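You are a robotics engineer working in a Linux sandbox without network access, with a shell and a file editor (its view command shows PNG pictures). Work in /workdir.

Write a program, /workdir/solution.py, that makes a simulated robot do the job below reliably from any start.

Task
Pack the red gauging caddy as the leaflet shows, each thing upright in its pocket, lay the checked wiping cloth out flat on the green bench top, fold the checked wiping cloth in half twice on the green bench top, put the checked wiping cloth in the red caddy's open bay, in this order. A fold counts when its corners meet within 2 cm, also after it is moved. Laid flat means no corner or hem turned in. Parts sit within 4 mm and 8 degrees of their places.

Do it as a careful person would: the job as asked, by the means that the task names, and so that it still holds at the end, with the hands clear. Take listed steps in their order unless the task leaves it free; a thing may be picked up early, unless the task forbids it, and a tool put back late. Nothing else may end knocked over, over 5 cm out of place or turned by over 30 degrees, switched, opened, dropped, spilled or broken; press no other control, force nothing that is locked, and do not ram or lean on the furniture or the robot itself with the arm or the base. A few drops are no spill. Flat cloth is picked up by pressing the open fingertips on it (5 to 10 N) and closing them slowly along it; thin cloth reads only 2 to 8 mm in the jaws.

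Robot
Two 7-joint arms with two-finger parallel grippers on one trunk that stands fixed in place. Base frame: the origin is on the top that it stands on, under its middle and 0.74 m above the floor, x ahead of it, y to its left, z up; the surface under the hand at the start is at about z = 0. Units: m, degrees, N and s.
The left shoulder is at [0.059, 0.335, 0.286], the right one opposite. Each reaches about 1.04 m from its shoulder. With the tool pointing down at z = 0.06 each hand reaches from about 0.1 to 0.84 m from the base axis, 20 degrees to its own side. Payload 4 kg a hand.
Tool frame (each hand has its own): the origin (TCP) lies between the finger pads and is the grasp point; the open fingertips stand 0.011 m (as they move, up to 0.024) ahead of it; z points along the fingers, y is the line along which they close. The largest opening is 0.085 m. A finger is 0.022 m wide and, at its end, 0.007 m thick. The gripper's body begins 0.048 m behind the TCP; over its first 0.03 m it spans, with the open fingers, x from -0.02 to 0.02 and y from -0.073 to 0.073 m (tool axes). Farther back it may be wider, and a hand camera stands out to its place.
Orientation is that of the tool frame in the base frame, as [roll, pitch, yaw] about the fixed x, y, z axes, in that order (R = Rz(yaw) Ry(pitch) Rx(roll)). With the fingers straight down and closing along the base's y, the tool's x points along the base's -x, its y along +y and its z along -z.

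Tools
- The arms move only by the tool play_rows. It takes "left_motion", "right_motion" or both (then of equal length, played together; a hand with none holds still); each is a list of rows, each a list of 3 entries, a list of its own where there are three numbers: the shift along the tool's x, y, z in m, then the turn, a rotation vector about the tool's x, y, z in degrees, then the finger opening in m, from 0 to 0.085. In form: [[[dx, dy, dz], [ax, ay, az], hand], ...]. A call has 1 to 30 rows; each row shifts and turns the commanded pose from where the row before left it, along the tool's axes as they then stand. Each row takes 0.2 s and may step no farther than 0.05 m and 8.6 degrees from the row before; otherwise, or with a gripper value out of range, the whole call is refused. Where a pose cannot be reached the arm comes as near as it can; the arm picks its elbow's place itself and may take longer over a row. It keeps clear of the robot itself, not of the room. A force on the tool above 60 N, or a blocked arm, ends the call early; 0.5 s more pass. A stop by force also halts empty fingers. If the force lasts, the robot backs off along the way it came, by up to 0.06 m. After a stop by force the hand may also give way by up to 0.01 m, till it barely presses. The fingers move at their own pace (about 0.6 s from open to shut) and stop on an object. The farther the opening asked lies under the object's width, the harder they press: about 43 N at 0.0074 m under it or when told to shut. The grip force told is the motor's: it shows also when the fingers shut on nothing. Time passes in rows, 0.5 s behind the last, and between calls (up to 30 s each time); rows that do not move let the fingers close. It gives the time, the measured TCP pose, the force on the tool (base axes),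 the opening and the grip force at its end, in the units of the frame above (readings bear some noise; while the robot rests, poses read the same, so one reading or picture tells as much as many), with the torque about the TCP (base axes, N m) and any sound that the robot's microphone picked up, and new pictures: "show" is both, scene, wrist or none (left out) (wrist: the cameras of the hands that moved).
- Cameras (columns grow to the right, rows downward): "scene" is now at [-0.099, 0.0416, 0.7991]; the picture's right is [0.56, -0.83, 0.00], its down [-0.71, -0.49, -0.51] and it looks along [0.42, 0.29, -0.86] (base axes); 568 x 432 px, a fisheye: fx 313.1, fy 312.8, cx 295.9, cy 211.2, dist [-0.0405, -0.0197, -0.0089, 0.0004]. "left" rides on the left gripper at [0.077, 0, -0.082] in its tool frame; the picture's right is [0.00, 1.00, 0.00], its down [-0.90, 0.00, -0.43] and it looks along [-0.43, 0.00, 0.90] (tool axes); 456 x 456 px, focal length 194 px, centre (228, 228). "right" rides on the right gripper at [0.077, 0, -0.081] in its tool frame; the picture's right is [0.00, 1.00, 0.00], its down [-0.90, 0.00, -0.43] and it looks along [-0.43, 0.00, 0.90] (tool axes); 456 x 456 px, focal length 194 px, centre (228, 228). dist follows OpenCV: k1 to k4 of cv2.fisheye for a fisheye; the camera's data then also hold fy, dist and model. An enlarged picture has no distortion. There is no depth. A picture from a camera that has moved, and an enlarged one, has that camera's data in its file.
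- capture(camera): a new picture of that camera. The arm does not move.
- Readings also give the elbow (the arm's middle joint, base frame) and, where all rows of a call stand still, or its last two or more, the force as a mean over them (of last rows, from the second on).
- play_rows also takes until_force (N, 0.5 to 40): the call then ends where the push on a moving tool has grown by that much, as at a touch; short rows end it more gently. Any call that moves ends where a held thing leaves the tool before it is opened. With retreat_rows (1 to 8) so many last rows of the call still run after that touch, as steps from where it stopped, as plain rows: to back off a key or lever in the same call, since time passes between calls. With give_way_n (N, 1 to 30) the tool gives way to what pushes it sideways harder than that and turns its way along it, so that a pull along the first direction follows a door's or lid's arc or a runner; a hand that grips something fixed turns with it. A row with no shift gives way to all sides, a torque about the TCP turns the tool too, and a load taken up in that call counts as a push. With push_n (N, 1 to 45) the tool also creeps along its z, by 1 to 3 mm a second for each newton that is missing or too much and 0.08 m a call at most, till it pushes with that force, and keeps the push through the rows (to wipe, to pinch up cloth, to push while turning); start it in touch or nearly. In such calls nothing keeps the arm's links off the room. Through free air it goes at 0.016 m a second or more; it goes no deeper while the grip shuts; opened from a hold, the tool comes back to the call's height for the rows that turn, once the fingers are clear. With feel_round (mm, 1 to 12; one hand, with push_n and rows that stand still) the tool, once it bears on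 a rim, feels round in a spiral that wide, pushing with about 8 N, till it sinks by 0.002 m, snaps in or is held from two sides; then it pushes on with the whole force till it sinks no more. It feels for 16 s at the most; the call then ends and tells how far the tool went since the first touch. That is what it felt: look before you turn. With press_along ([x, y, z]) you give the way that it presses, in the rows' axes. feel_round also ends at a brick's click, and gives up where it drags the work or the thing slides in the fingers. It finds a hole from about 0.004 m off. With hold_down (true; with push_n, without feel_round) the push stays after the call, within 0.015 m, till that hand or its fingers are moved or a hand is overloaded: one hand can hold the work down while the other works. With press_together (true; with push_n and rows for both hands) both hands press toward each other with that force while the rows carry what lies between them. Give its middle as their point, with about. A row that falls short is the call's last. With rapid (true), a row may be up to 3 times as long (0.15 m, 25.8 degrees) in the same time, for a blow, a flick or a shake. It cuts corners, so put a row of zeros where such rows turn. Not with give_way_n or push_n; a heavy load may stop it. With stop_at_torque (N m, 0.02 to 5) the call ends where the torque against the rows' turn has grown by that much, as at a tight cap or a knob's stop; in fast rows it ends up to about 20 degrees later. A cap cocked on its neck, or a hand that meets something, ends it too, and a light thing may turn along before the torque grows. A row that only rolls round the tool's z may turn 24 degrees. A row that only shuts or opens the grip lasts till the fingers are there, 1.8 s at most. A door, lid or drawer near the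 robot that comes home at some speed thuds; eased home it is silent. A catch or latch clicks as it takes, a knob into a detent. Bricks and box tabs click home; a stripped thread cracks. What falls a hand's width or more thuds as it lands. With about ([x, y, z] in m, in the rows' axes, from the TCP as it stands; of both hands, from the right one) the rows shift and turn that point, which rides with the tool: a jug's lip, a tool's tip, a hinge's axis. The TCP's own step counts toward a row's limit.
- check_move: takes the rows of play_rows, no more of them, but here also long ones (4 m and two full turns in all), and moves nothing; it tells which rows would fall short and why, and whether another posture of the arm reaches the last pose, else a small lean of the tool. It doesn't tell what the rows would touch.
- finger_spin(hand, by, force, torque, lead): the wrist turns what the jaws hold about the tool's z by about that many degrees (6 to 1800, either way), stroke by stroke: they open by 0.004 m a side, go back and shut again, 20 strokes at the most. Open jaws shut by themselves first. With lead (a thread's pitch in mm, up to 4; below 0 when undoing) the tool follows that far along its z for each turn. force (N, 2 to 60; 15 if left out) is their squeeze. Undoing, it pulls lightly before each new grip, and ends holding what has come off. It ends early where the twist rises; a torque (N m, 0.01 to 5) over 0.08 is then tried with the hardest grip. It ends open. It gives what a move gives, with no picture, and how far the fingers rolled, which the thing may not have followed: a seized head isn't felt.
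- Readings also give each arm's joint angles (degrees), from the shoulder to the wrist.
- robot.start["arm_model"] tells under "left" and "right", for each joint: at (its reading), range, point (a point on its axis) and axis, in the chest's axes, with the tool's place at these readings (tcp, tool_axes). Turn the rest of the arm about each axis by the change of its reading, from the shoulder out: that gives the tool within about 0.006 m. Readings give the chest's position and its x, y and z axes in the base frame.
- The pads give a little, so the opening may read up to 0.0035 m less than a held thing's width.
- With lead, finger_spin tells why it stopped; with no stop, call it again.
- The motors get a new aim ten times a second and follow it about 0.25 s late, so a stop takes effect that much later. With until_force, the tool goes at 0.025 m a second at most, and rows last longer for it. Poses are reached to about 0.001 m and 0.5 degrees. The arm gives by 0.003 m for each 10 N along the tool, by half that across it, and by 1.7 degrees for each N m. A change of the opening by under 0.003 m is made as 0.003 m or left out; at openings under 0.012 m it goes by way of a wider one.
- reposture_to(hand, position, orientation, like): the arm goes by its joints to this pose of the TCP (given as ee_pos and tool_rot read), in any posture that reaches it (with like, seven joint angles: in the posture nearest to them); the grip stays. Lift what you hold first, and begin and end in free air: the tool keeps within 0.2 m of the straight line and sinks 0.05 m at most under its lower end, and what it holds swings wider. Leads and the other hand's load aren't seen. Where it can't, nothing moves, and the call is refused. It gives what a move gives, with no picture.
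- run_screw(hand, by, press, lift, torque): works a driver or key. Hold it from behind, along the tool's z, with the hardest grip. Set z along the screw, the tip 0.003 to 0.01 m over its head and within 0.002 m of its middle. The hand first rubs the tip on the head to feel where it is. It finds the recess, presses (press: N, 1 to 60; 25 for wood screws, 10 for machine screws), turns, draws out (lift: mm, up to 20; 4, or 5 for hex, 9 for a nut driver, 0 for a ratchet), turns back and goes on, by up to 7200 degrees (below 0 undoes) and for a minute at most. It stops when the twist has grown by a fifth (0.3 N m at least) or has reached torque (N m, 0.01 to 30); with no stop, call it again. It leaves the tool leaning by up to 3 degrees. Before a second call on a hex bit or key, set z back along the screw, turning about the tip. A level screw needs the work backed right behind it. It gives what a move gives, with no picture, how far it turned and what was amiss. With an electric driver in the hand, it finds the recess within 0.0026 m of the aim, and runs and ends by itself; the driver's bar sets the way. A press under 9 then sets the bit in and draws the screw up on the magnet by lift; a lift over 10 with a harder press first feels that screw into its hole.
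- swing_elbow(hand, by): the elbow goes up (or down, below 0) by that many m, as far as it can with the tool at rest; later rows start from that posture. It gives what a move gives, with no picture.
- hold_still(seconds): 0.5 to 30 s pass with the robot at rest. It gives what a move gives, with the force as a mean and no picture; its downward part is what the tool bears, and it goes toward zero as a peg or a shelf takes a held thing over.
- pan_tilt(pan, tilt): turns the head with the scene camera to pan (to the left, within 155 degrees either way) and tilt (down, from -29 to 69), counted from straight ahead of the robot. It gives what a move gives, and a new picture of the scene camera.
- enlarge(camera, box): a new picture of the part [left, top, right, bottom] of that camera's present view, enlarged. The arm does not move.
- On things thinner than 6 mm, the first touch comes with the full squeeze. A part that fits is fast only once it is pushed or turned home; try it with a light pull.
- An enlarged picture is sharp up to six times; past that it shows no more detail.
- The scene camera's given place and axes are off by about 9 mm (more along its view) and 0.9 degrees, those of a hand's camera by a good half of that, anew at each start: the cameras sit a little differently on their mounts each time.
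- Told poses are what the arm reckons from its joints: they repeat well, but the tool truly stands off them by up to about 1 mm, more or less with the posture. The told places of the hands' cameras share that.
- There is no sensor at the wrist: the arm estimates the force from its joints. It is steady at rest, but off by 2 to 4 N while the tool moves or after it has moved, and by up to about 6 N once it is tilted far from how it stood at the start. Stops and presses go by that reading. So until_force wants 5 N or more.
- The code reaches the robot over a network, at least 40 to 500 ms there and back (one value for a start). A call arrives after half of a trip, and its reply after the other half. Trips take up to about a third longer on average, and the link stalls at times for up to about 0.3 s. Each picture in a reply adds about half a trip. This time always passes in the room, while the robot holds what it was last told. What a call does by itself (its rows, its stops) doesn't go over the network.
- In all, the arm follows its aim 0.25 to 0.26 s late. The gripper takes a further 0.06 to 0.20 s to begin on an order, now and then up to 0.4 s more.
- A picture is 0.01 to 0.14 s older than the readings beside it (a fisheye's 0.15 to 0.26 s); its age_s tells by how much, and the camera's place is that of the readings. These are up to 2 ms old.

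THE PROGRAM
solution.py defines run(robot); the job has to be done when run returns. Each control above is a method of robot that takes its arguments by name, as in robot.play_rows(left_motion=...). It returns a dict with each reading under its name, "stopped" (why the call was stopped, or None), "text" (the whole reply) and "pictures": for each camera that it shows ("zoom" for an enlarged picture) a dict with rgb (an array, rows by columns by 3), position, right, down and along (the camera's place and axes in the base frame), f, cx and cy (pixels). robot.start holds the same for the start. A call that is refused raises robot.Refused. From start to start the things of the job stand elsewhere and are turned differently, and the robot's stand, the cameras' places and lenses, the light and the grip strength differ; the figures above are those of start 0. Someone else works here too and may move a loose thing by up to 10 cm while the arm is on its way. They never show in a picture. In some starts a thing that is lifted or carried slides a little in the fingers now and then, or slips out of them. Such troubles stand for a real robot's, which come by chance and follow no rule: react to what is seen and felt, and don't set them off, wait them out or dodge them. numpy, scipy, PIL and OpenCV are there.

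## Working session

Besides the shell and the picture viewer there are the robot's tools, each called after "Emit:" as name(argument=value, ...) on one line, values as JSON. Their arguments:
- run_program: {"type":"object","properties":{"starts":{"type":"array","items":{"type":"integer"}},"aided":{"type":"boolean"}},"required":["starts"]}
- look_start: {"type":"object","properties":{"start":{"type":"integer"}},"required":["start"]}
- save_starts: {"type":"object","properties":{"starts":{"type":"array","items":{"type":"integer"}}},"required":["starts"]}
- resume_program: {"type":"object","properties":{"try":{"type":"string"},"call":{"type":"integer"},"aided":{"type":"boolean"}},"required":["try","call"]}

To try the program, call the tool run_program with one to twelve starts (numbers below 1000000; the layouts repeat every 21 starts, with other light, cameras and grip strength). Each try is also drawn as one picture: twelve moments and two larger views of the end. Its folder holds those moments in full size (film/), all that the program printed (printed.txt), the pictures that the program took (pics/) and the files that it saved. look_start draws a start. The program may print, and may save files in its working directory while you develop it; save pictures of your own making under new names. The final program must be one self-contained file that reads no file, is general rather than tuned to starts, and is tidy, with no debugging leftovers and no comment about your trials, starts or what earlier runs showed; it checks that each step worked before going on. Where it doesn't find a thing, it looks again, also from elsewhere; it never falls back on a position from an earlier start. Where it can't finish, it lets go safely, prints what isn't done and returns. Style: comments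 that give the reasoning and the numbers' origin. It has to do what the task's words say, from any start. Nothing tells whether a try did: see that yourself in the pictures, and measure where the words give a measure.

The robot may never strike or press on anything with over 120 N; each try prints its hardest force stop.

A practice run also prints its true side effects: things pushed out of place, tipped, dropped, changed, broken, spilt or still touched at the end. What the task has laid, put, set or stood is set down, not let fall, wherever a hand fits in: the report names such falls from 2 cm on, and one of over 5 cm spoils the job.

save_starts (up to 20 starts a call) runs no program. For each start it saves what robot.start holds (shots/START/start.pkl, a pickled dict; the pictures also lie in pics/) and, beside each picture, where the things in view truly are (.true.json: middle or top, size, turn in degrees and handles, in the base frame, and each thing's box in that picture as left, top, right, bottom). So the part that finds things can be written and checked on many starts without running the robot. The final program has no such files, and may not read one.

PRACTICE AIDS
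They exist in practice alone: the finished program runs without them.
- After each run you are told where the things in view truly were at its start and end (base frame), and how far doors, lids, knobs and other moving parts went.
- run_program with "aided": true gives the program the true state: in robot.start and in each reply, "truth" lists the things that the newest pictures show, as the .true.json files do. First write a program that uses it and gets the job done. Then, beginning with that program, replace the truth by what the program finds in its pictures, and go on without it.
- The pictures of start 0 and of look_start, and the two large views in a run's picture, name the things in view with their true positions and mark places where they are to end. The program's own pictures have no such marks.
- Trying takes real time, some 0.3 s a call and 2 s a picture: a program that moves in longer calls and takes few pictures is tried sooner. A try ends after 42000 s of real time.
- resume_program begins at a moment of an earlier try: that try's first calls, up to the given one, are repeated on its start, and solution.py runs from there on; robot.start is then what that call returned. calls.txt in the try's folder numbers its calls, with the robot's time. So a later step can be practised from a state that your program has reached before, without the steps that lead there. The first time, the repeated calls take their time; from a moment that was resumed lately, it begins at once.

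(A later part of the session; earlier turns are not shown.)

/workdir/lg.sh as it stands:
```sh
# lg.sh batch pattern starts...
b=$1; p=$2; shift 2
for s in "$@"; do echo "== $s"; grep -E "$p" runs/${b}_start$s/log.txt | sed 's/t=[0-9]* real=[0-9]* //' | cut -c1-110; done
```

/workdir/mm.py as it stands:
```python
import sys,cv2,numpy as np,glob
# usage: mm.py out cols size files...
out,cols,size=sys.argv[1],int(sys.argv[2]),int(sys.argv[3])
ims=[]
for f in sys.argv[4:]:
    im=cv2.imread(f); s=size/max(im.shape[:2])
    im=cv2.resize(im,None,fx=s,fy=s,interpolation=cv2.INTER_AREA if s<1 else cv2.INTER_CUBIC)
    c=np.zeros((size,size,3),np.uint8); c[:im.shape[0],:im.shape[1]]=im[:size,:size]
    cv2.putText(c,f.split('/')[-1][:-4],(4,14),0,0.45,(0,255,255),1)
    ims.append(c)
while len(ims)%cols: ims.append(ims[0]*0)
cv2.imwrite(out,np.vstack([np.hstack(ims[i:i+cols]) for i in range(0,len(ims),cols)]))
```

Emit:
run_program(starts=[0,1,4,5,6,7,8,9,10,11,12,13], aided=true)

```text
start 0: the program ran to its end; ended at 110 s after 53 calls; force stops 0; side effects: none; picture: runs/020_start0/film.png
truly, at the start (base frame, m): dip bottle middle [0.298, 0.128, 0.048], turned -137.0 degrees; dip bottle middle [0.243, 0.079, 0.048], turned -117.0 degrees; dip tape middle [0.052, 0.214, 0.032], turned -108.0 degrees; water paste tub middle [0.218, -0.088, 0.026], turned 87.0 degrees; fuel paste tub middle [0.141, 0.153, 0.029], turned -145.0 degrees; dip weight middle [0.173, 0.233, 0.044], turned -79.0 degrees; safety torch middle [0.194, 0.035, 0.048], turned 150.0 degrees; cased thermometer middle [0.117, -0.018, 0.072], turned -135.0 degrees; checked wiping cloth middle [0.543, 0.629, 0.004], its own corners [[0.499, 0.669, 0.002], [0.331, 0.567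, 0.014], [0.634, 0.62, 0.002], [0.751, 0.679, 0.001]], 69% lying open; green bench top top [0.403, 0.304, 0.0], turned -135.0 degrees; red caddy's open bay top [0.218, 0.425, 0.004], turned -135.0 degrees; leaflet middle [0.519, 0.106, 0.133], turned -142.0 degrees; gauging caddy middle [0.269, 0.375, 0.019], turned -135.0 degrees
truly, at the end (base frame, m): dip bottle middle [0.298, 0.128, 0.048], turned -137.0 degrees; dip bottle middle [0.243, 0.079, 0.048], turned -117.0 degrees; dip tape middle [0.052, 0.214, 0.032], turned -108.0 degrees; water paste tub middle [0.218, -0.088, 0.026], turned 87.0 degrees; fuel paste tub middle [0.141, 0.153, 0.029], turned -145.0 degrees; dip weight middle [0.173, 0.233, 0.044], turned -79.0 degrees; safety torch middle [0.194, 0.035, 0.048], turned 150.0 degrees; cased thermometer middle [0.117, -0.018, 0.072], turned -135.0 degrees; checked wiping cloth middle [0.427, 0.645, 0.002], its own corners [[0.492, 0.475, 0.001], [0.274, 0.706, -0.003], [0.26, 0.709, 0.007], [0.48, 0.48, 0.006]], 53% lying open; green bench top top [0.403, 0.304, 0.0], turned -135.0 degrees; red caddy's open bay top [0.218, 0.425, 0.004], turned -135.0 degrees; gauging caddy middle [0.269, 0.375, 0.019], turned -135.0 degrees; leaflet middle [0.519, 0.106, 0.133], turned -142.0 degrees

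start 1: the program ran to its end; ended at 186 s after 82 calls; force stops 0; side effects: none; picture: runs/020_start1/film.png
truly, at the start (base frame, m): dip bottle middle [0.311, 0.118, 0.048], turned -59.0 degrees; dip bottle middle [0.179, -0.044, 0.048], turned -111.0 degrees; dip tape middle [0.153, 0.183, 0.032], turned 154.0 degrees; water paste tub middle [0.243, 0.081, 0.026], turned 42.0 degrees; fuel paste tub middle [0.04, 0.237, 0.029], turned -153.0 degrees; dip weight middle [0.225, 0.148, 0.044], turned -175.0 degrees; safety torch middle [0.179, 0.099, 0.048], turned 155.0 degrees; cased thermometer middle [0.117, -0.018, 0.072], turned -135.0 degrees; checked wiping cloth middle [0.512, 0.63, 0.004], its own corners [[0.464, 0.663, 0.002], [0.312, 0.537, 0.014], [0.604, 0.635, 0.002], [0.711, 0.711, 0.001]], 69% lying open; green bench top top [0.403, 0.304, 0.0], turned -135.0 degrees; red caddy's open bay top [0.218, 0.425, 0.004], turned -135.0 degrees; leaflet middle [0.533, 0.13, 0.133], turned -134.0 degrees; gauging caddy middle [0.269, 0.375, 0.019], turned -135.0 degrees
truly, at the end (base frame, m): dip bottle middle [0.311, 0.118, 0.048], turned -59.0 degrees; dip bottle middle [0.179, -0.044, 0.048], turned -111.0 degrees; dip tape middle [0.153, 0.183, 0.032], turned 154.0 degrees; water paste tub middle [0.243, 0.081, 0.026], turned 42.0 degrees; fuel paste tub middle [0.04, 0.237, 0.029], turned -153.0 degrees; dip weight middle [0.225, 0.148, 0.044], turned -175.0 degrees; safety torch middle [0.179, 0.099, 0.048], turned 155.0 degrees; cased thermometer middle [0.117, -0.018, 0.072], turned -135.0 degrees; checked wiping cloth middle [0.215, 0.443, 0.014], its own corners [[0.207, 0.548, 0.02], [0.26, 0.46, 0.005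], [0.252, 0.526, 0.006], [0.228, 0.508, 0.009]], 25% lying open; green bench top top [0.403, 0.304, 0.0], turned -135.0 degrees; red caddy's open bay top [0.218, 0.425, 0.004], turned -135.0 degrees; gauging caddy middle [0.269, 0.375, 0.019], turned -135.0 degrees; leaflet middle [0.533, 0.13, 0.133], turned -134.0 degrees

start 4: the program ran to its end; ended at 181 s after 85 calls; force stops 0; side effects: none; picture: runs/020_start4/film.png
truly, at the start (base frame, m): dip bottle middle [0.115, 0.092, 0.048], turned 76.0 degrees; dip bottle middle [0.188, 0.162, 0.048], turned 27.0 degrees; dip tape middle [-0.004, 0.152, 0.032], turned -93.0 degrees; water paste tub middle [0.192, -0.087, 0.026], turned 45.0 degrees; fuel paste tub middle [0.182, 0.045, 0.029], turned -81.0 degrees; dip weight middle [0.28, 0.075, 0.044], turned 96.0 degrees; safety torch middle [0.114, 0.245, 0.048], turned 115.0 degrees; cased thermometer middle [0.117, -0.018, 0.072], turned -135.0 degrees; checked wiping cloth middle [0.536, 0.587, 0.004], its own corners [[0.488, 0.621, 0.002], [0.333, 0.5, 0.014], [0.628, 0.589, 0.002], [0.737, 0.661, 0.001]], 70% lying open; green bench top top [0.403, 0.304, 0.0], turned -135.0 degrees; red caddy's open bay top [0.218, 0.425, 0.004], turned -135.0 degrees; leaflet middle [0.548, 0.133, 0.133], turned -139.0 degrees; gauging caddy middle [0.269, 0.375, 0.019], turned -135.0 degrees
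truly, at the end (base frame, m): dip bottle middle [0.115, 0.092, 0.048], turned 76.0 degrees; dip bottle middle [0.188, 0.162, 0.048], turned 27.0 degrees; dip tape middle [-0.004, 0.152, 0.032], turned -93.0 degrees; water paste tub middle [0.192, -0.087, 0.026], turned 45.0 degrees; fuel paste tub middle [0.182, 0.045, 0.029], turned -81.0 degrees; dip weight middle [0.28, 0.075, 0.044], turned 96.0 degrees; safety torch middle [0.114, 0.245, 0.048], turned 115.0 degrees; cased thermometer middle [0.117, -0.018, 0.072], turned -135.0 degrees; checked wiping cloth middle [0.227, 0.433, 0.01], its own corners [[0.332, 0.434, 0.02], [0.327, 0.44, 0.005], [0.339, 0.438, 0.007], [0.336, 0.427, 0.007]], 28% lying open; green bench top top [0.403, 0.304, 0.0], turned -135.0 degrees; red caddy's open bay top [0.218, 0.425, 0.004], turned -135.0 degrees; gauging caddy middle [0.269, 0.375, 0.019], turned -135.0 degrees; leaflet middle [0.548, 0.133, 0.133], turned -139.0 degrees

start 5: the program ran to its end; ended at 77 s after 35 calls; force stops 0; side effects: none; picture: runs/020_start5/film.png
truly, at the start (base frame, m): dip bottle middle [0.047, 0.226, 0.048], turned 64.0 degrees; dip bottle middle [0.147, 0.234, 0.048], turned -48.0 degrees; dip tape middle [0.094, 0.08, 0.032], turned 100.0 degrees; water paste tub middle [0.1, 0.177, 0.026], turned -28.0 degrees; fuel paste tub middle [0.273, 0.131, 0.029], turned 75.0 degrees; dip weight middle [0.194, 0.18, 0.044], turned -113.0 degrees; safety torch middle [0.227, 0.012, 0.048], turned -49.0 degrees; cased thermometer middle [0.117, -0.018, 0.072], turned -135.0 degrees; checked wiping cloth middle [0.508, 0.621, 0.004], its own corners [[0.455, 0.645, 0.002], [0.327, 0.494, 0.014], [0.597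, 0.643, 0.002], [0.69, 0.735, 0.001]], 69% lying open; green bench top top [0.403, 0.304, 0.0], turned -135.0 degrees; red caddy's open bay top [0.218, 0.425, 0.004], turned -135.0 degrees; leaflet middle [0.581, 0.189, 0.133], turned -135.0 degrees; gauging caddy middle [0.269, 0.375, 0.019], turned -135.0 degrees
truly, at the end (base frame, m): dip bottle middle [0.047, 0.226, 0.048], turned 64.0 degrees; dip bottle middle [0.147, 0.234, 0.048], turned -48.0 degrees; dip tape middle [0.094, 0.08, 0.032], turned 100.0 degrees; water paste tub middle [0.1, 0.177, 0.026], turned -28.0 degrees; fuel paste tub middle [0.273, 0.131, 0.029], turned 75.0 degrees; dip weight middle [0.194, 0.18, 0.044], turned -113.0 degrees; safety torch middle [0.227, 0.012, 0.048], turned -49.0 degrees; cased thermometer middle [0.117, -0.018, 0.072], turned -135.0 degrees; checked wiping cloth middle [0.486, 0.619, 0.002], its own corners [[0.436, 0.84, 0.015], [0.282, 0.583, 0.001], [0.527, 0.404, 0.013], [0.692, 0.664, 0.001]], 93% lying open; green bench top top [0.403, 0.304, 0.0], turned -135.0 degrees; red caddy's open bay top [0.218, 0.425, 0.004], turned -135.0 degrees; gauging caddy middle [0.269, 0.375, 0.019], turned -135.0 degrees; leaflet middle [0.581, 0.189, 0.133], turned -135.0 degrees

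start 6: the program ran to its end; ended at 70 s after 35 calls; force stops 0; side effects: none; picture: runs/020_start6/film.png
truly, at the start (base frame, m): dip bottle middle [0.204, 0.124, 0.048], turned 69.0 degrees; dip bottle middle [0.159, 0.046, 0.048], turned 145.0 degrees; dip tape middle [0.285, 0.028, 0.032], turned -54.0 degrees; water paste tub middle [0.351, -0.095, 0.026], turned 108.0 degrees; fuel paste tub middle [0.225, 0.205, 0.029], turned 98.0 degrees; dip weight middle [0.274, 0.163, 0.044], turned 10.0 degrees; safety torch middle [0.1, 0.141, 0.048], turned 146.0 degrees; cased thermometer middle [0.117, -0.018, 0.072], turned -135.0 degrees; checked wiping cloth middle [0.489, 0.629, 0.004], its own corners [[0.451, 0.673, 0.002], [0.271, 0.594, 0.014], [0.578, 0.61, 0.002], [0.702, 0.651, 0.001]], 69% lying open; green bench top top [0.403, 0.304, 0.0], turned -135.0 degrees; red caddy's open bay top [0.218, 0.425, 0.004], turned -135.0 degrees; leaflet middle [0.533, 0.155, 0.133], turned -134.0 degrees; gauging caddy middle [0.269, 0.375, 0.019], turned -135.0 degrees
truly, at the end (base frame, m): dip bottle middle [0.204, 0.124, 0.048], turned 69.0 degrees; dip bottle middle [0.159, 0.046, 0.048], turned 145.0 degrees; dip tape middle [0.285, 0.028, 0.032], turned -54.0 degrees; fuel paste tub middle [0.225, 0.205, 0.029], turned 98.0 degrees; dip weight middle [0.274, 0.163, 0.044], turned 10.0 degrees; safety torch middle [0.1, 0.141, 0.048], turned 146.0 degrees; cased thermometer middle [0.117, -0.018, 0.072], turned -135.0 degrees; checked wiping cloth middle [0.494, 0.637, 0.004], its own corners [[0.421, 0.771, 0.013], [0.288, 0.608, 0.001], [0.504, 0.436, 0.015], [0.707, 0.669, 0.001]], 86% lying open; green bench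 top top [0.403, 0.304, 0.0], turned -135.0 degrees; red caddy's open bay top [0.218, 0.425, 0.004], turned -135.0 degrees; gauging caddy middle [0.269, 0.375, 0.019], turned -135.0 degrees; leaflet middle [0.533, 0.155, 0.133], turned -134.0 degrees

start 7: the program ran to its end; ended at 75 s after 35 calls; force stops 0; side effects: none; picture: runs/020_start7/film.png
truly, at the start (base frame, m): dip bottle middle [0.259, -0.035, 0.048], turned -109.0 degrees; dip bottle middle [0.255, 0.146, 0.048], turned -64.0 degrees; dip tape middle [0.148, 0.112, 0.032], turned 62.0 degrees; water paste tub middle [0.146, 0.254, 0.026], turned 67.0 degrees; fuel paste tub middle [0.168, -0.101, 0.029], turned 146.0 degrees; dip weight middle [0.194, 0.207, 0.044], turned -14.0 degrees; safety torch middle [0.089, 0.192, 0.048], turned 79.0 degrees; cased thermometer middle [0.117, -0.018, 0.072], turned -135.0 degrees; checked wiping cloth middle [0.55, 0.611, 0.004], its own corners [[0.509, 0.653, 0.002], [0.335, 0.559, 0.014], [0.64, 0.598, 0.002], [0.76, 0.651, 0.001]], 70% lying open; green bench top top [0.403, 0.304, 0.0], turned -135.0 degrees; red caddy's open bay top [0.218, 0.425, 0.004], turned -135.0 degrees; leaflet middle [0.484, 0.115, 0.133], turned -130.0 degrees; gauging caddy middle [0.269, 0.375, 0.019], turned -135.0 degrees
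truly, at the end (base frame, m): dip bottle middle [0.259, -0.035, 0.048], turned -109.0 degrees; dip bottle middle [0.255, 0.146, 0.048], turned -64.0 degrees; dip tape middle [0.148, 0.112, 0.032], turned 62.0 degrees; water paste tub middle [0.146, 0.254, 0.026], turned 67.0 degrees; fuel paste tub middle [0.168, -0.101, 0.029], turned 146.0 degrees; dip weight middle [0.194, 0.207, 0.044], turned -14.0 degrees; safety torch middle [0.089, 0.192, 0.048], turned 79.0 degrees; cased thermometer middle [0.117, -0.018, 0.072], turned -135.0 degrees; checked wiping cloth middle [0.486, 0.619, 0.002], its own corners [[0.438, 0.84, 0.013], [0.282, 0.582, 0.001], [0.53, 0.406, 0.014], [0.692, 0.665, 0.001]], 93% lying open; green bench top top [0.403, 0.304, 0.0], turned -135.0 degrees; red caddy's open bay top [0.218, 0.425, 0.004], turned -135.0 degrees; leaflet middle [0.484, 0.115, 0.133], turned -130.0 degrees; gauging caddy middle [0.269, 0.375, 0.019], turned -135.0 degrees

start 8: the program ran to its end; ended at 120 s after 53 calls; force stops 0; side effects: none; picture: runs/020_start8/film.png
truly, at the start (base frame, m): dip bottle middle [0.221, -0.088, 0.048], turned 107.0 degrees; dip bottle middle [0.236, 0.177, 0.048], turned -45.0 degrees; dip tape middle [0.093, 0.098, 0.032], turned -76.0 degrees; water paste tub middle [0.053, 0.197, 0.026], turned 164.0 degrees; fuel paste tub middle [0.167, 0.083, 0.029], turned 156.0 degrees; dip weight middle [0.187, 0.143, 0.044], turned -135.0 degrees; safety torch middle [0.299, 0.118, 0.048], turned 141.0 degrees; cased thermometer middle [0.117, -0.018, 0.072], turned -135.0 degrees; checked wiping cloth middle [0.547, 0.611, 0.004], its own corners [[0.497, 0.641, 0.002], [0.351, 0.508, 0.014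], [0.639, 0.62, 0.002], [0.742, 0.7, 0.001]], 70% lying open; green bench top top [0.403, 0.304, 0.0], turned -135.0 degrees; red caddy's open bay top [0.218, 0.425, 0.004], turned -135.0 degrees; leaflet middle [0.462, 0.079, 0.133], turned -138.0 degrees; gauging caddy middle [0.269, 0.375, 0.019], turned -135.0 degrees
truly, at the end (base frame, m): dip bottle middle [0.221, -0.088, 0.048], turned 107.0 degrees; dip bottle middle [0.236, 0.177, 0.048], turned -45.0 degrees; dip tape middle [0.093, 0.098, 0.032], turned -76.0 degrees; water paste tub middle [0.053, 0.197, 0.026], turned 164.0 degrees; fuel paste tub middle [0.167, 0.083, 0.029], turned 156.0 degrees; dip weight middle [0.187, 0.143, 0.044], turned -135.0 degrees; safety torch middle [0.299, 0.118, 0.048], turned 141.0 degrees; cased thermometer middle [0.117, -0.018, 0.072], turned -135.0 degrees; checked wiping cloth middle [0.426, 0.646, 0.003], its own corners [[0.488, 0.473, 0.001], [0.276, 0.711, -0.004], [0.258, 0.71, 0.005], [0.478, 0.48, 0.005]], 53% lying open; green bench top top [0.403, 0.304, 0.0], turned -135.0 degrees; red caddy's open bay top [0.218, 0.425, 0.004], turned -135.0 degrees; leaflet middle [0.462, 0.079, 0.133], turned -138.0 degrees; gauging caddy middle [0.269, 0.375, 0.019], turned -135.0 degrees

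start 9: the program ran to its end; ended at 114 s after 57 calls; force stops 0; side effects: none; picture: runs/020_start9/film.png
truly, at the start (base frame, m): dip bottle middle [0.007, 0.202, 0.048], turned -155.0 degrees; dip bottle middle [0.208, -0.056, 0.048], turned -107.0 degrees; dip tape middle [0.125, 0.231, 0.032], turned -72.0 degrees; water paste tub middle [0.319, 0.081, 0.026], turned 177.0 degrees; fuel paste tub middle [0.17, 0.057, 0.029], turned 134.0 degrees; dip weight middle [0.199, 0.149, 0.044], turned -12.0 degrees; safety torch middle [0.236, 0.208, 0.048], turned -141.0 degrees; cased thermometer middle [0.117, -0.018, 0.072], turned -135.0 degrees; checked wiping cloth middle [0.549, 0.588, 0.004], its own corners [[0.504, 0.626, 0.002], [0.34, 0.516, 0.014], [0.641, 0.584, 0.002], [0.755, 0.648, 0.001]], 69% lying open; green bench top top [0.403, 0.304, 0.0], turned -135.0 degrees; leaflet middle [0.598, 0.18, 0.133], turned -131.0 degrees; gauging caddy middle [0.269, 0.375, 0.019], turned -135.0 degrees
truly, at the end (base frame, m): dip bottle middle [0.007, 0.202, 0.048], turned -155.0 degrees; dip bottle middle [0.208, -0.056, 0.048], turned -107.0 degrees; dip tape middle [0.125, 0.231, 0.032], turned -72.0 degrees; water paste tub middle [0.319, 0.081, 0.026], turned 177.0 degrees; fuel paste tub middle [0.17, 0.057, 0.029], turned 134.0 degrees; dip weight middle [0.199, 0.149, 0.044], turned -12.0 degrees; safety torch middle [0.236, 0.208, 0.048], turned -141.0 degrees; cased thermometer middle [0.117, -0.018, 0.072], turned -135.0 degrees; checked wiping cloth middle [0.425, 0.644, 0.002], its own corners [[0.492, 0.477, 0.008], [0.273, 0.706, -0.007], [0.259, 0.705, 0.009], [0.478, 0.478, 0.005]], 53% lying open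; green bench top top [0.403, 0.304, 0.0], turned -135.0 degrees; red caddy's open bay top [0.218, 0.425, 0.004], turned -135.0 degrees; gauging caddy middle [0.269, 0.375, 0.019], turned -135.0 degrees; leaflet middle [0.598, 0.18, 0.133], turned -131.0 degrees

start 10: the program ran to its end; ended at 67 s after 35 calls; force stops 0; side effects: none; picture: runs/020_start10/film.png
truly, at the start (base frame, m): dip bottle middle [0.269, 0.095, 0.048], turned -19.0 degrees; dip bottle middle [0.373, 0.004, 0.048], turned 37.0 degrees; dip tape middle [0.277, -0.058, 0.032], turned -68.0 degrees; water paste tub middle [0.203, -0.002, 0.026], turned -106.0 degrees; fuel paste tub middle [-0.005, 0.275, 0.029], turned -99.0 degrees; dip weight middle [0.139, 0.119, 0.044], turned -71.0 degrees; safety torch middle [0.228, 0.157, 0.048], turned -1.0 degrees; cased thermometer middle [0.117, -0.018, 0.072], turned -135.0 degrees; checked wiping cloth middle [0.543, 0.649, 0.004], its own corners [[0.5, 0.689, 0.002], [0.33, 0.588, 0.014], [0.634, 0.639, 0.002], [0.752, 0.697, 0.001]], 69% lying open; green bench top top [0.403, 0.304, 0.0], turned -135.0 degrees; red caddy's open bay top [0.218, 0.425, 0.004], turned -135.0 degrees; leaflet middle [0.549, 0.217, 0.133], turned -139.0 degrees; gauging caddy middle [0.269, 0.375, 0.019], turned -135.0 degrees
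truly, at the end (base frame, m): dip bottle middle [0.269, 0.095, 0.048], turned -19.0 degrees; dip tape middle [0.277, -0.058, 0.032], turned -68.0 degrees; water paste tub middle [0.203, -0.002, 0.026], turned -106.0 degrees; fuel paste tub middle [-0.005, 0.275, 0.029], turned -99.0 degrees; dip weight middle [0.139, 0.119, 0.044], turned -71.0 degrees; safety torch middle [0.228, 0.157, 0.048], turned -1.0 degrees; cased thermometer middle [0.117, -0.018, 0.072], turned -135.0 degrees; checked wiping cloth middle [0.484, 0.621, 0.003], its own corners [[0.428, 0.837, 0.018], [0.279, 0.607, 0.001], [0.522, 0.405, 0.015], [0.691, 0.667, 0.001]], 91% lying open; green bench top top [0.403, 0.304, 0.0], turned -135.0 degrees; red caddy's open bay top [0.218, 0.425, 0.004], turned -135.0 degrees; gauging caddy middle [0.269, 0.375, 0.019], turned -135.0 degrees; leaflet middle [0.549, 0.217, 0.133], turned -139.0 degrees

start 11: the program ran to its end; ended at 70 s after 35 calls; force stops 0; side effects: none; picture: runs/020_start11/film.png
truly, at the start (base frame, m): dip bottle middle [0.293, 0.136, 0.048], turned 113.0 degrees; dip bottle middle [0.033, 0.1, 0.048], turned -54.0 degrees; dip tape middle [0.269, 0.01, 0.032], turned 86.0 degrees; water paste tub middle [0.119, 0.221, 0.026], turned -74.0 degrees; fuel paste tub middle [0.194, 0.11, 0.029], turned 120.0 degrees; dip weight middle [0.218, 0.171, 0.044], turned 165.0 degrees; safety torch middle [0.227, -0.073, 0.048], turned 21.0 degrees; cased thermometer middle [0.117, -0.018, 0.072], turned -135.0 degrees; checked wiping cloth middle [0.553, 0.616, 0.004], its own corners [[0.51, 0.656, 0.002], [0.341, 0.554, 0.014], [0.644, 0.607, 0.002], [0.761, 0.666, 0.001]], 69% lying open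; green bench top top [0.403, 0.304, 0.0], turned -135.0 degrees; red caddy's open bay top [0.218, 0.425, 0.004], turned -135.0 degrees; leaflet middle [0.563, 0.16, 0.133], turned -132.0 degrees; gauging caddy middle [0.269, 0.375, 0.019], turned -135.0 degrees
truly, at the end (base frame, m): dip bottle middle [0.293, 0.136, 0.048], turned 113.0 degrees; dip bottle middle [0.033, 0.1, 0.048], turned -54.0 degrees; dip tape middle [0.269, 0.01, 0.032], turned 86.0 degrees; water paste tub middle [0.119, 0.221, 0.026], turned -74.0 degrees; fuel paste tub middle [0.194, 0.11, 0.029], turned 120.0 degrees; dip weight middle [0.218, 0.171, 0.044], turned 165.0 degrees; safety torch middle [0.227, -0.073, 0.048], turned 21.0 degrees; cased thermometer middle [0.117, -0.018, 0.072], turned -135.0 degrees; checked wiping cloth middle [0.486, 0.618, 0.002], its own corners [[0.429, 0.837, 0.017], [0.282, 0.584, 0.001], [0.536, 0.407, 0.015], [0.691, 0.669, 0.001]], 92% lying open; green bench top top [0.403, 0.304, 0.0], turned -135.0 degrees; red caddy's open bay top [0.218, 0.425, 0.004], turned -135.0 degrees; gauging caddy middle [0.269, 0.375, 0.019], turned -135.0 degrees; leaflet middle [0.563, 0.16, 0.133], turned -132.0 degrees

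start 12: the program ran to its end; ended at 178 s after 76 calls; force stops 0; side effects: none; picture: runs/020_start12/film.png
truly, at the start (base frame, m): dip bottle middle [0.404, -0.063, 0.048], turned 123.0 degrees; dip bottle middle [0.175, 0.047, 0.048], turned -69.0 degrees; dip tape middle [0.319, 0.089, 0.032], turned -109.0 degrees; water paste tub middle [0.264, -0.077, 0.026], turned 173.0 degrees; fuel paste tub middle [0.094, 0.24, 0.029], turned -76.0 degrees; dip weight middle [0.136, 0.152, 0.044], turned -63.0 degrees; safety torch middle [0.227, 0.179, 0.048], turned 124.0 degrees; cased thermometer middle [0.117, -0.018, 0.072], turned -135.0 degrees; checked wiping cloth middle [0.521, 0.656, 0.004], its own corners [[0.482, 0.7, 0.002], [0.303, 0.618, 0.014], [0.61, 0.639, 0.002], [0.733, 0.682, 0.001]], 69% lying open; green bench top top [0.403, 0.304, 0.0], turned -135.0 degrees; red caddy's open bay top [0.218, 0.425, 0.004], turned -135.0 degrees; leaflet middle [0.553, 0.225, 0.133], turned -133.0 degrees; gauging caddy middle [0.269, 0.375, 0.019], turned -135.0 degrees
truly, at the end (base frame, m): dip bottle middle [0.175, 0.047, 0.048], turned -69.0 degrees; dip tape middle [0.319, 0.089, 0.032], turned -109.0 degrees; water paste tub middle [0.264, -0.077, 0.026], turned 173.0 degrees; fuel paste tub middle [0.094, 0.24, 0.029], turned -76.0 degrees; dip weight middle [0.136, 0.152, 0.044], turned -63.0 degrees; safety torch middle [0.227, 0.179, 0.048], turned 124.0 degrees; cased thermometer middle [0.117, -0.018, 0.072], turned -135.0 degrees; checked wiping cloth middle [0.492, 0.586, 0.006], its own corners [[0.499, 0.481, 0.001], [0.512, 0.5, 0.003], [0.547, 0.507, 0.001], [0.48, 0.481, 0.002]], 29% lying open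; green bench top top [0.403, 0.304, 0.0], turned -135.0 degrees; red caddy's open bay top [0.218, 0.425, 0.004], turned -135.0 degrees; gauging caddy middle [0.269, 0.375, 0.019], turned -135.0 degrees; leaflet middle [0.553, 0.225, 0.133], turned -133.0 degrees

start 13: the program ran to its end; ended at 172 s after 81 calls; force stops 0; side effects: none; picture: runs/020_start13/film.png
truly, at the start (base frame, m): dip bottle middle [0.343, -0.045, 0.048], turned 13.0 degrees; dip bottle middle [0.17, 0.125, 0.048], turned 94.0 degrees; dip tape middle [0.158, 0.255, 0.032], turned 46.0 degrees; water paste tub middle [0.269, 0.145, 0.026], turned -164.0 degrees; fuel paste tub middle [0.109, 0.199, 0.029], turned -40.0 degrees; dip weight middle [0.272, 0.014, 0.044], turned -14.0 degrees; safety torch middle [0.233, 0.207, 0.048], turned -128.0 degrees; cased thermometer middle [0.117, -0.018, 0.072], turned -135.0 degrees; checked wiping cloth middle [0.525, 0.609, 0.004], its own corners [[0.493, 0.657, 0.002], [0.304, 0.601, 0.014], [0.611, 0.578, 0.002], [0.739, 0.605, 0.001]], 69% lying open; green bench top top [0.403, 0.304, 0.0], turned -135.0 degrees; red caddy's open bay top [0.218, 0.425, 0.004], turned -135.0 degrees; leaflet middle [0.563, 0.187, 0.133], turned -125.0 degrees; gauging caddy middle [0.269, 0.375, 0.019], turned -135.0 degrees
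truly, at the end (base frame, m): dip bottle middle [0.343, -0.045, 0.048], turned 13.0 degrees; dip bottle middle [0.17, 0.125, 0.048], turned 94.0 degrees; dip tape middle [0.158, 0.255, 0.032], turned 46.0 degrees; water paste tub middle [0.269, 0.145, 0.026], turned -164.0 degrees; fuel paste tub middle [0.109, 0.199, 0.029], turned -40.0 degrees; dip weight middle [0.272, 0.014, 0.044], turned -14.0 degrees; safety torch middle [0.233, 0.207, 0.048], turned -128.0 degrees; cased thermometer middle [0.117, -0.018, 0.072], turned -135.0 degrees; checked wiping cloth middle [0.232, 0.439, 0.011], its own corners [[0.332, 0.422, 0.019], [0.335, 0.445, 0.015], [0.344, 0.434, 0.027], [0.31, 0.407, 0.008]], 26% lying open; green bench top top [0.403, 0.304, 0.0], turned -135.0 degrees; red caddy's open bay top [0.218, 0.425, 0.004], turned -135.0 degrees; gauging caddy middle [0.269, 0.375, 0.019], turned -135.0 degrees; leaflet middle [0.563, 0.187, 0.133], turned -125.0 degrees
```

```bash
cd /workdir; bash lg.sh 020 "^VAR |^M1|STRIP|faces|^F2 +max|^slid +max|^held +max|^BAY +max|STOP|SHORT|ABORT" 0 1 4 5 6 7 8 9 10 11 12 13 | cut -c1-90
```

```text
== 0
VAR cw True rise 0 kind 1 path 0
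right SHORT2 0,0,-7 [65.4, 63.0, 22.3, 41.8, -29.1, 37.2, 13.1]
M1 2-1:8,-9,12 3-0:5,-11,6 0.53 0.02
STRIP off 29,-82,0 err -104 len 318
STRIP off 0,-3,0 err 1 len 318
ABORT face reach
== 1
VAR cw False rise 0 kind 2 path 1
M1 2-1:17,-8,11 3-0:5,-11,5 0.53 0.025
STRIP off 28,-80,0 err 79 len 320
STRIP off 5,-3,0 err -3 len 313
  faces 2.9 F [-7.6, 4.9, 0.4]
F2     max 60 | 0,0,42 -38,4,5 21,0,7 4,8,1 | open 0.26 top 42
STOP stopped in row 2 (left hand): the held thing left the tool; the commanded pose is now
slid   max 59 | 0,0,45 35,-1,3 -23,2,7 -6,-5,0 | open 0.27 top 45
  faces 4.3 F [-5.3, 5.9, -1.8]
held   max 59 | 0,0,43 40,-2,5 -18,3,8 -1,-6,-1 | open 0.27 top 43
BAY    max 104 | 0,0,20 -13,-43,9 16,-47,6 -25,-100,5 | open 0.25 top 34
== 4
VAR cw False rise 1 kind 1 path 0
right SHORT2 -1,-1,-9 [67.8, 61.8, 25.5, 46.1, -32.3, 34.9, 13.6]
M1 2-1:8,-8,11 3-0:3,-11,5 0.53 0.016
STRIP off 27,-84,0 err 78 len 320
STRIP off 2,-3,0 err -3 len 314
  faces 2.6 F [-9.0, 4.0, 0.5]
F2     max 22 | 0,0,18 -10,-3,2 11,2,3 2,13,1 | open 0.27 top 30
slid   max 20 | 0,0,-2 0,-4,-5 -5,4,-13 -16,-6,-13 | open 0.25 top 29
  faces 4.3 F [-8.1, 5.9, -1.0]
held   max 23 | 0,0,15 4,-4,2 -1,4,2 -11,-5,-5 | open 0.26 top 29
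BAY    max 17 | 0,0,20 -2,-8,7 8,-2,7 1,8,5 | open 0.28 top 35
== 5
VAR cw True rise 2 kind 1 path 1
ABORT not flat
== 6
VAR cw True rise 1 kind 2 path 0
ABORT not flat
== 7
VAR cw False rise 2 kind 1 path 1
ABORT not flat
== 8
VAR cw True rise 0 kind 2 path 1
right SHORT2 -1,-2,-8 [66.2, 62.2, 23.3, 44.2, -29.6, 35.7, 12.6]
M1 2-1:16,-9,12 3-0:2,-11,5 0.53 0.027
STRIP off 27,-81,0 err -102 len 320
STRIP off 0,-3,0 err 2 len 318
ABORT face reach
== 9
VAR cw True rise 2 kind 1 path 0
right SHORT2 -1,1,-8 [71.2, 62.5, 31.6, 45.7, -34.1, 36.5, 8.2]
M1 2-1:13,-6,12 3-0:9,-9,5 0.52 0.026
STRIP off 31,-81,0 err -98 len 317
STRIP off -1,-2,0 err 1 len 316
ABORT face reach
== 10
VAR cw False rise 2 kind 1 path 0
ABORT not flat
== 11
VAR cw False rise 0 kind 1 path 0
ABORT not flat
== 12
VAR cw True rise 1 kind 1 path 1
right SHORT2 -1,-1,-9 [73.7, 62.0, 36.5, 49.2, -40.9, 36.0, 12.1]
M1 2-1:15,-9,10 3-0:13,-11,3 0.54 0.024
STRIP off 21,-76,0 err -103 len 318
STRIP off 1,-5,0 err 2 len 319
STRIP off 2,-1,0 err 0 len 320
  faces 2.9 F [-5.1, 2.7, 1.9]
F2     max 72 | 0,0,1 -13,13,2 52,-16,1 23,4,3 | open 0.29 top 28
ABORT fold 2
== 13
VAR cw False rise 1 kind 1 path 1
right SHORT2 -1,0,-8 [66.8, 62.8, 25.1, 43.1, -31.9, 37.1, 13.7]
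M1 2-1:11,-12,12 3-0:5,-14,6 0.53 0.017
STRIP off 27,-83,0 err 77 len 319
STRIP off 2,-4,0 err -2 len 313
  faces 2.7 F [-2.8, 2.7, 4.2]
F2     max 48 | 0,0,15 -33,5,6 14,0,8 3,13,1 | open 0.26 top 31
slid   max 44 | 0,0,3 -3,-33,5 2,5,-18 -11,-6,-15 | open 0.26 top 30
  faces 4.1 F [-4.9, 2.4, 5.4]
held   max 45 | 0,0,3 -4,-31,5 -1,13,2 -13,1,-6 | open 0.26 top 30
BAY    max 47 | 0,0,19 -26,5,8 17,0,27 18,14,15 | open 0.26 top 39
```

```bash
cd /workdir; bash lg.sh 020 "TRY 0|FLAP 0|FLAT" 5 6 7 10 11 0 4 | cut -c1-80; python mm.py /tmp/m.png 6 260 $(for s in 4 13 1; do ls runs/020_start$s/pics/*zoom.png | tail -12 | sed -n '2,6p;12p'; done)  $(ls runs/020_start12/pics/*zoom.png | tail -7 | head -6) runs/020_start{5,6,7,10,11}/top*abort.png runs/020_start1/top*f2.png
```

```text
== 5
TRY 0 (12, 14, 32) z 42 mv 0 turn -74 True
FLAP 0 err 35,27,15 open 0.94
FLAT m 801,95,0 th 19 short 7,14,-3,12 z 15,1,13,1 0.94 0.02
FLAT m 783,98,0 th 11 short 1,17,1,12 z 15,1,13,1 0.93 0.019
== 6
TRY 0 (12, 14, 32) z 42 mv 0 turn -73 True
FLAP 0 err -7,2,20 open 0.93
FLAT m 792,106,0 th -11 short 57,18,18,-7 z 20,1,13,1 0.93 0.027
FLAT m 779,100,0 th 11 short 62,31,37,-9 z 12,1,15,1 0.86 0.031
== 7
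TRY 0 (12, 14, 32) z 41 mv 0 turn -73 True
FLAP 0 err 43,-13,13 open 0.95
FLAT m 793,67,0 th -10 short 3,8,-1,11 z 13,1,17,1 0.95 0.018
FLAT m 784,97,0 th 12 short 2,16,2,13 z 13,1,14,1 0.93 0.018
== 10
TRY 0 (12, 14, 32) z 42 mv 0 turn -73 True
FLAP 0 err 33,5,17 open 0.98
FLAT m 798,79,0 th -3 short 1,7,0,8 z 17,1,16,1 0.98 0.017
FLAT m 784,105,0 th 10 short 9,21,-4,9 z 18,1,15,1 0.91 0.023
== 11
TRY 0 (12, 14, 32) z 42 mv 0 turn -73 True
FLAP 0 err 33,2,16 open 0.97
FLAT m 788,67,0 th -5 short 2,8,0,8 z 16,1,14,1 0.97 0.016
FLAT m 784,99,0 th 13 short 4,17,0,12 z 17,1,15,1 0.92 0.019
== 0
TRY 0 (12, 14, 32) z 42 mv 0 turn -72 True
FLAP 0 err 36,4,14 open 0.99
FLAT m 795,71,0 th -4 short 2,2,4,3 z 14,1,17,1 0.99 0.017
FLAT m 788,101,0 th 14 short 4,8,1,8 z 14,1,17,1 0.97 0.017
== 4
TRY 0 (12, 14, 32) z 44 mv 0 turn -73 True
FLAP 0 err 71,4,14 open 0.99
FLAT m 811,68,0 th 1 short 0,4,-1,4 z 14,1,12,1 0.99 0.014
FLAT m 789,100,0 th 16 short 1,7,-1,6 z 14,1,12,1 0.98 0.014
FLAT m 784,99,0 th 12 short 2,7,-1,6 z 14,1,12,1 0.97 0.014
```

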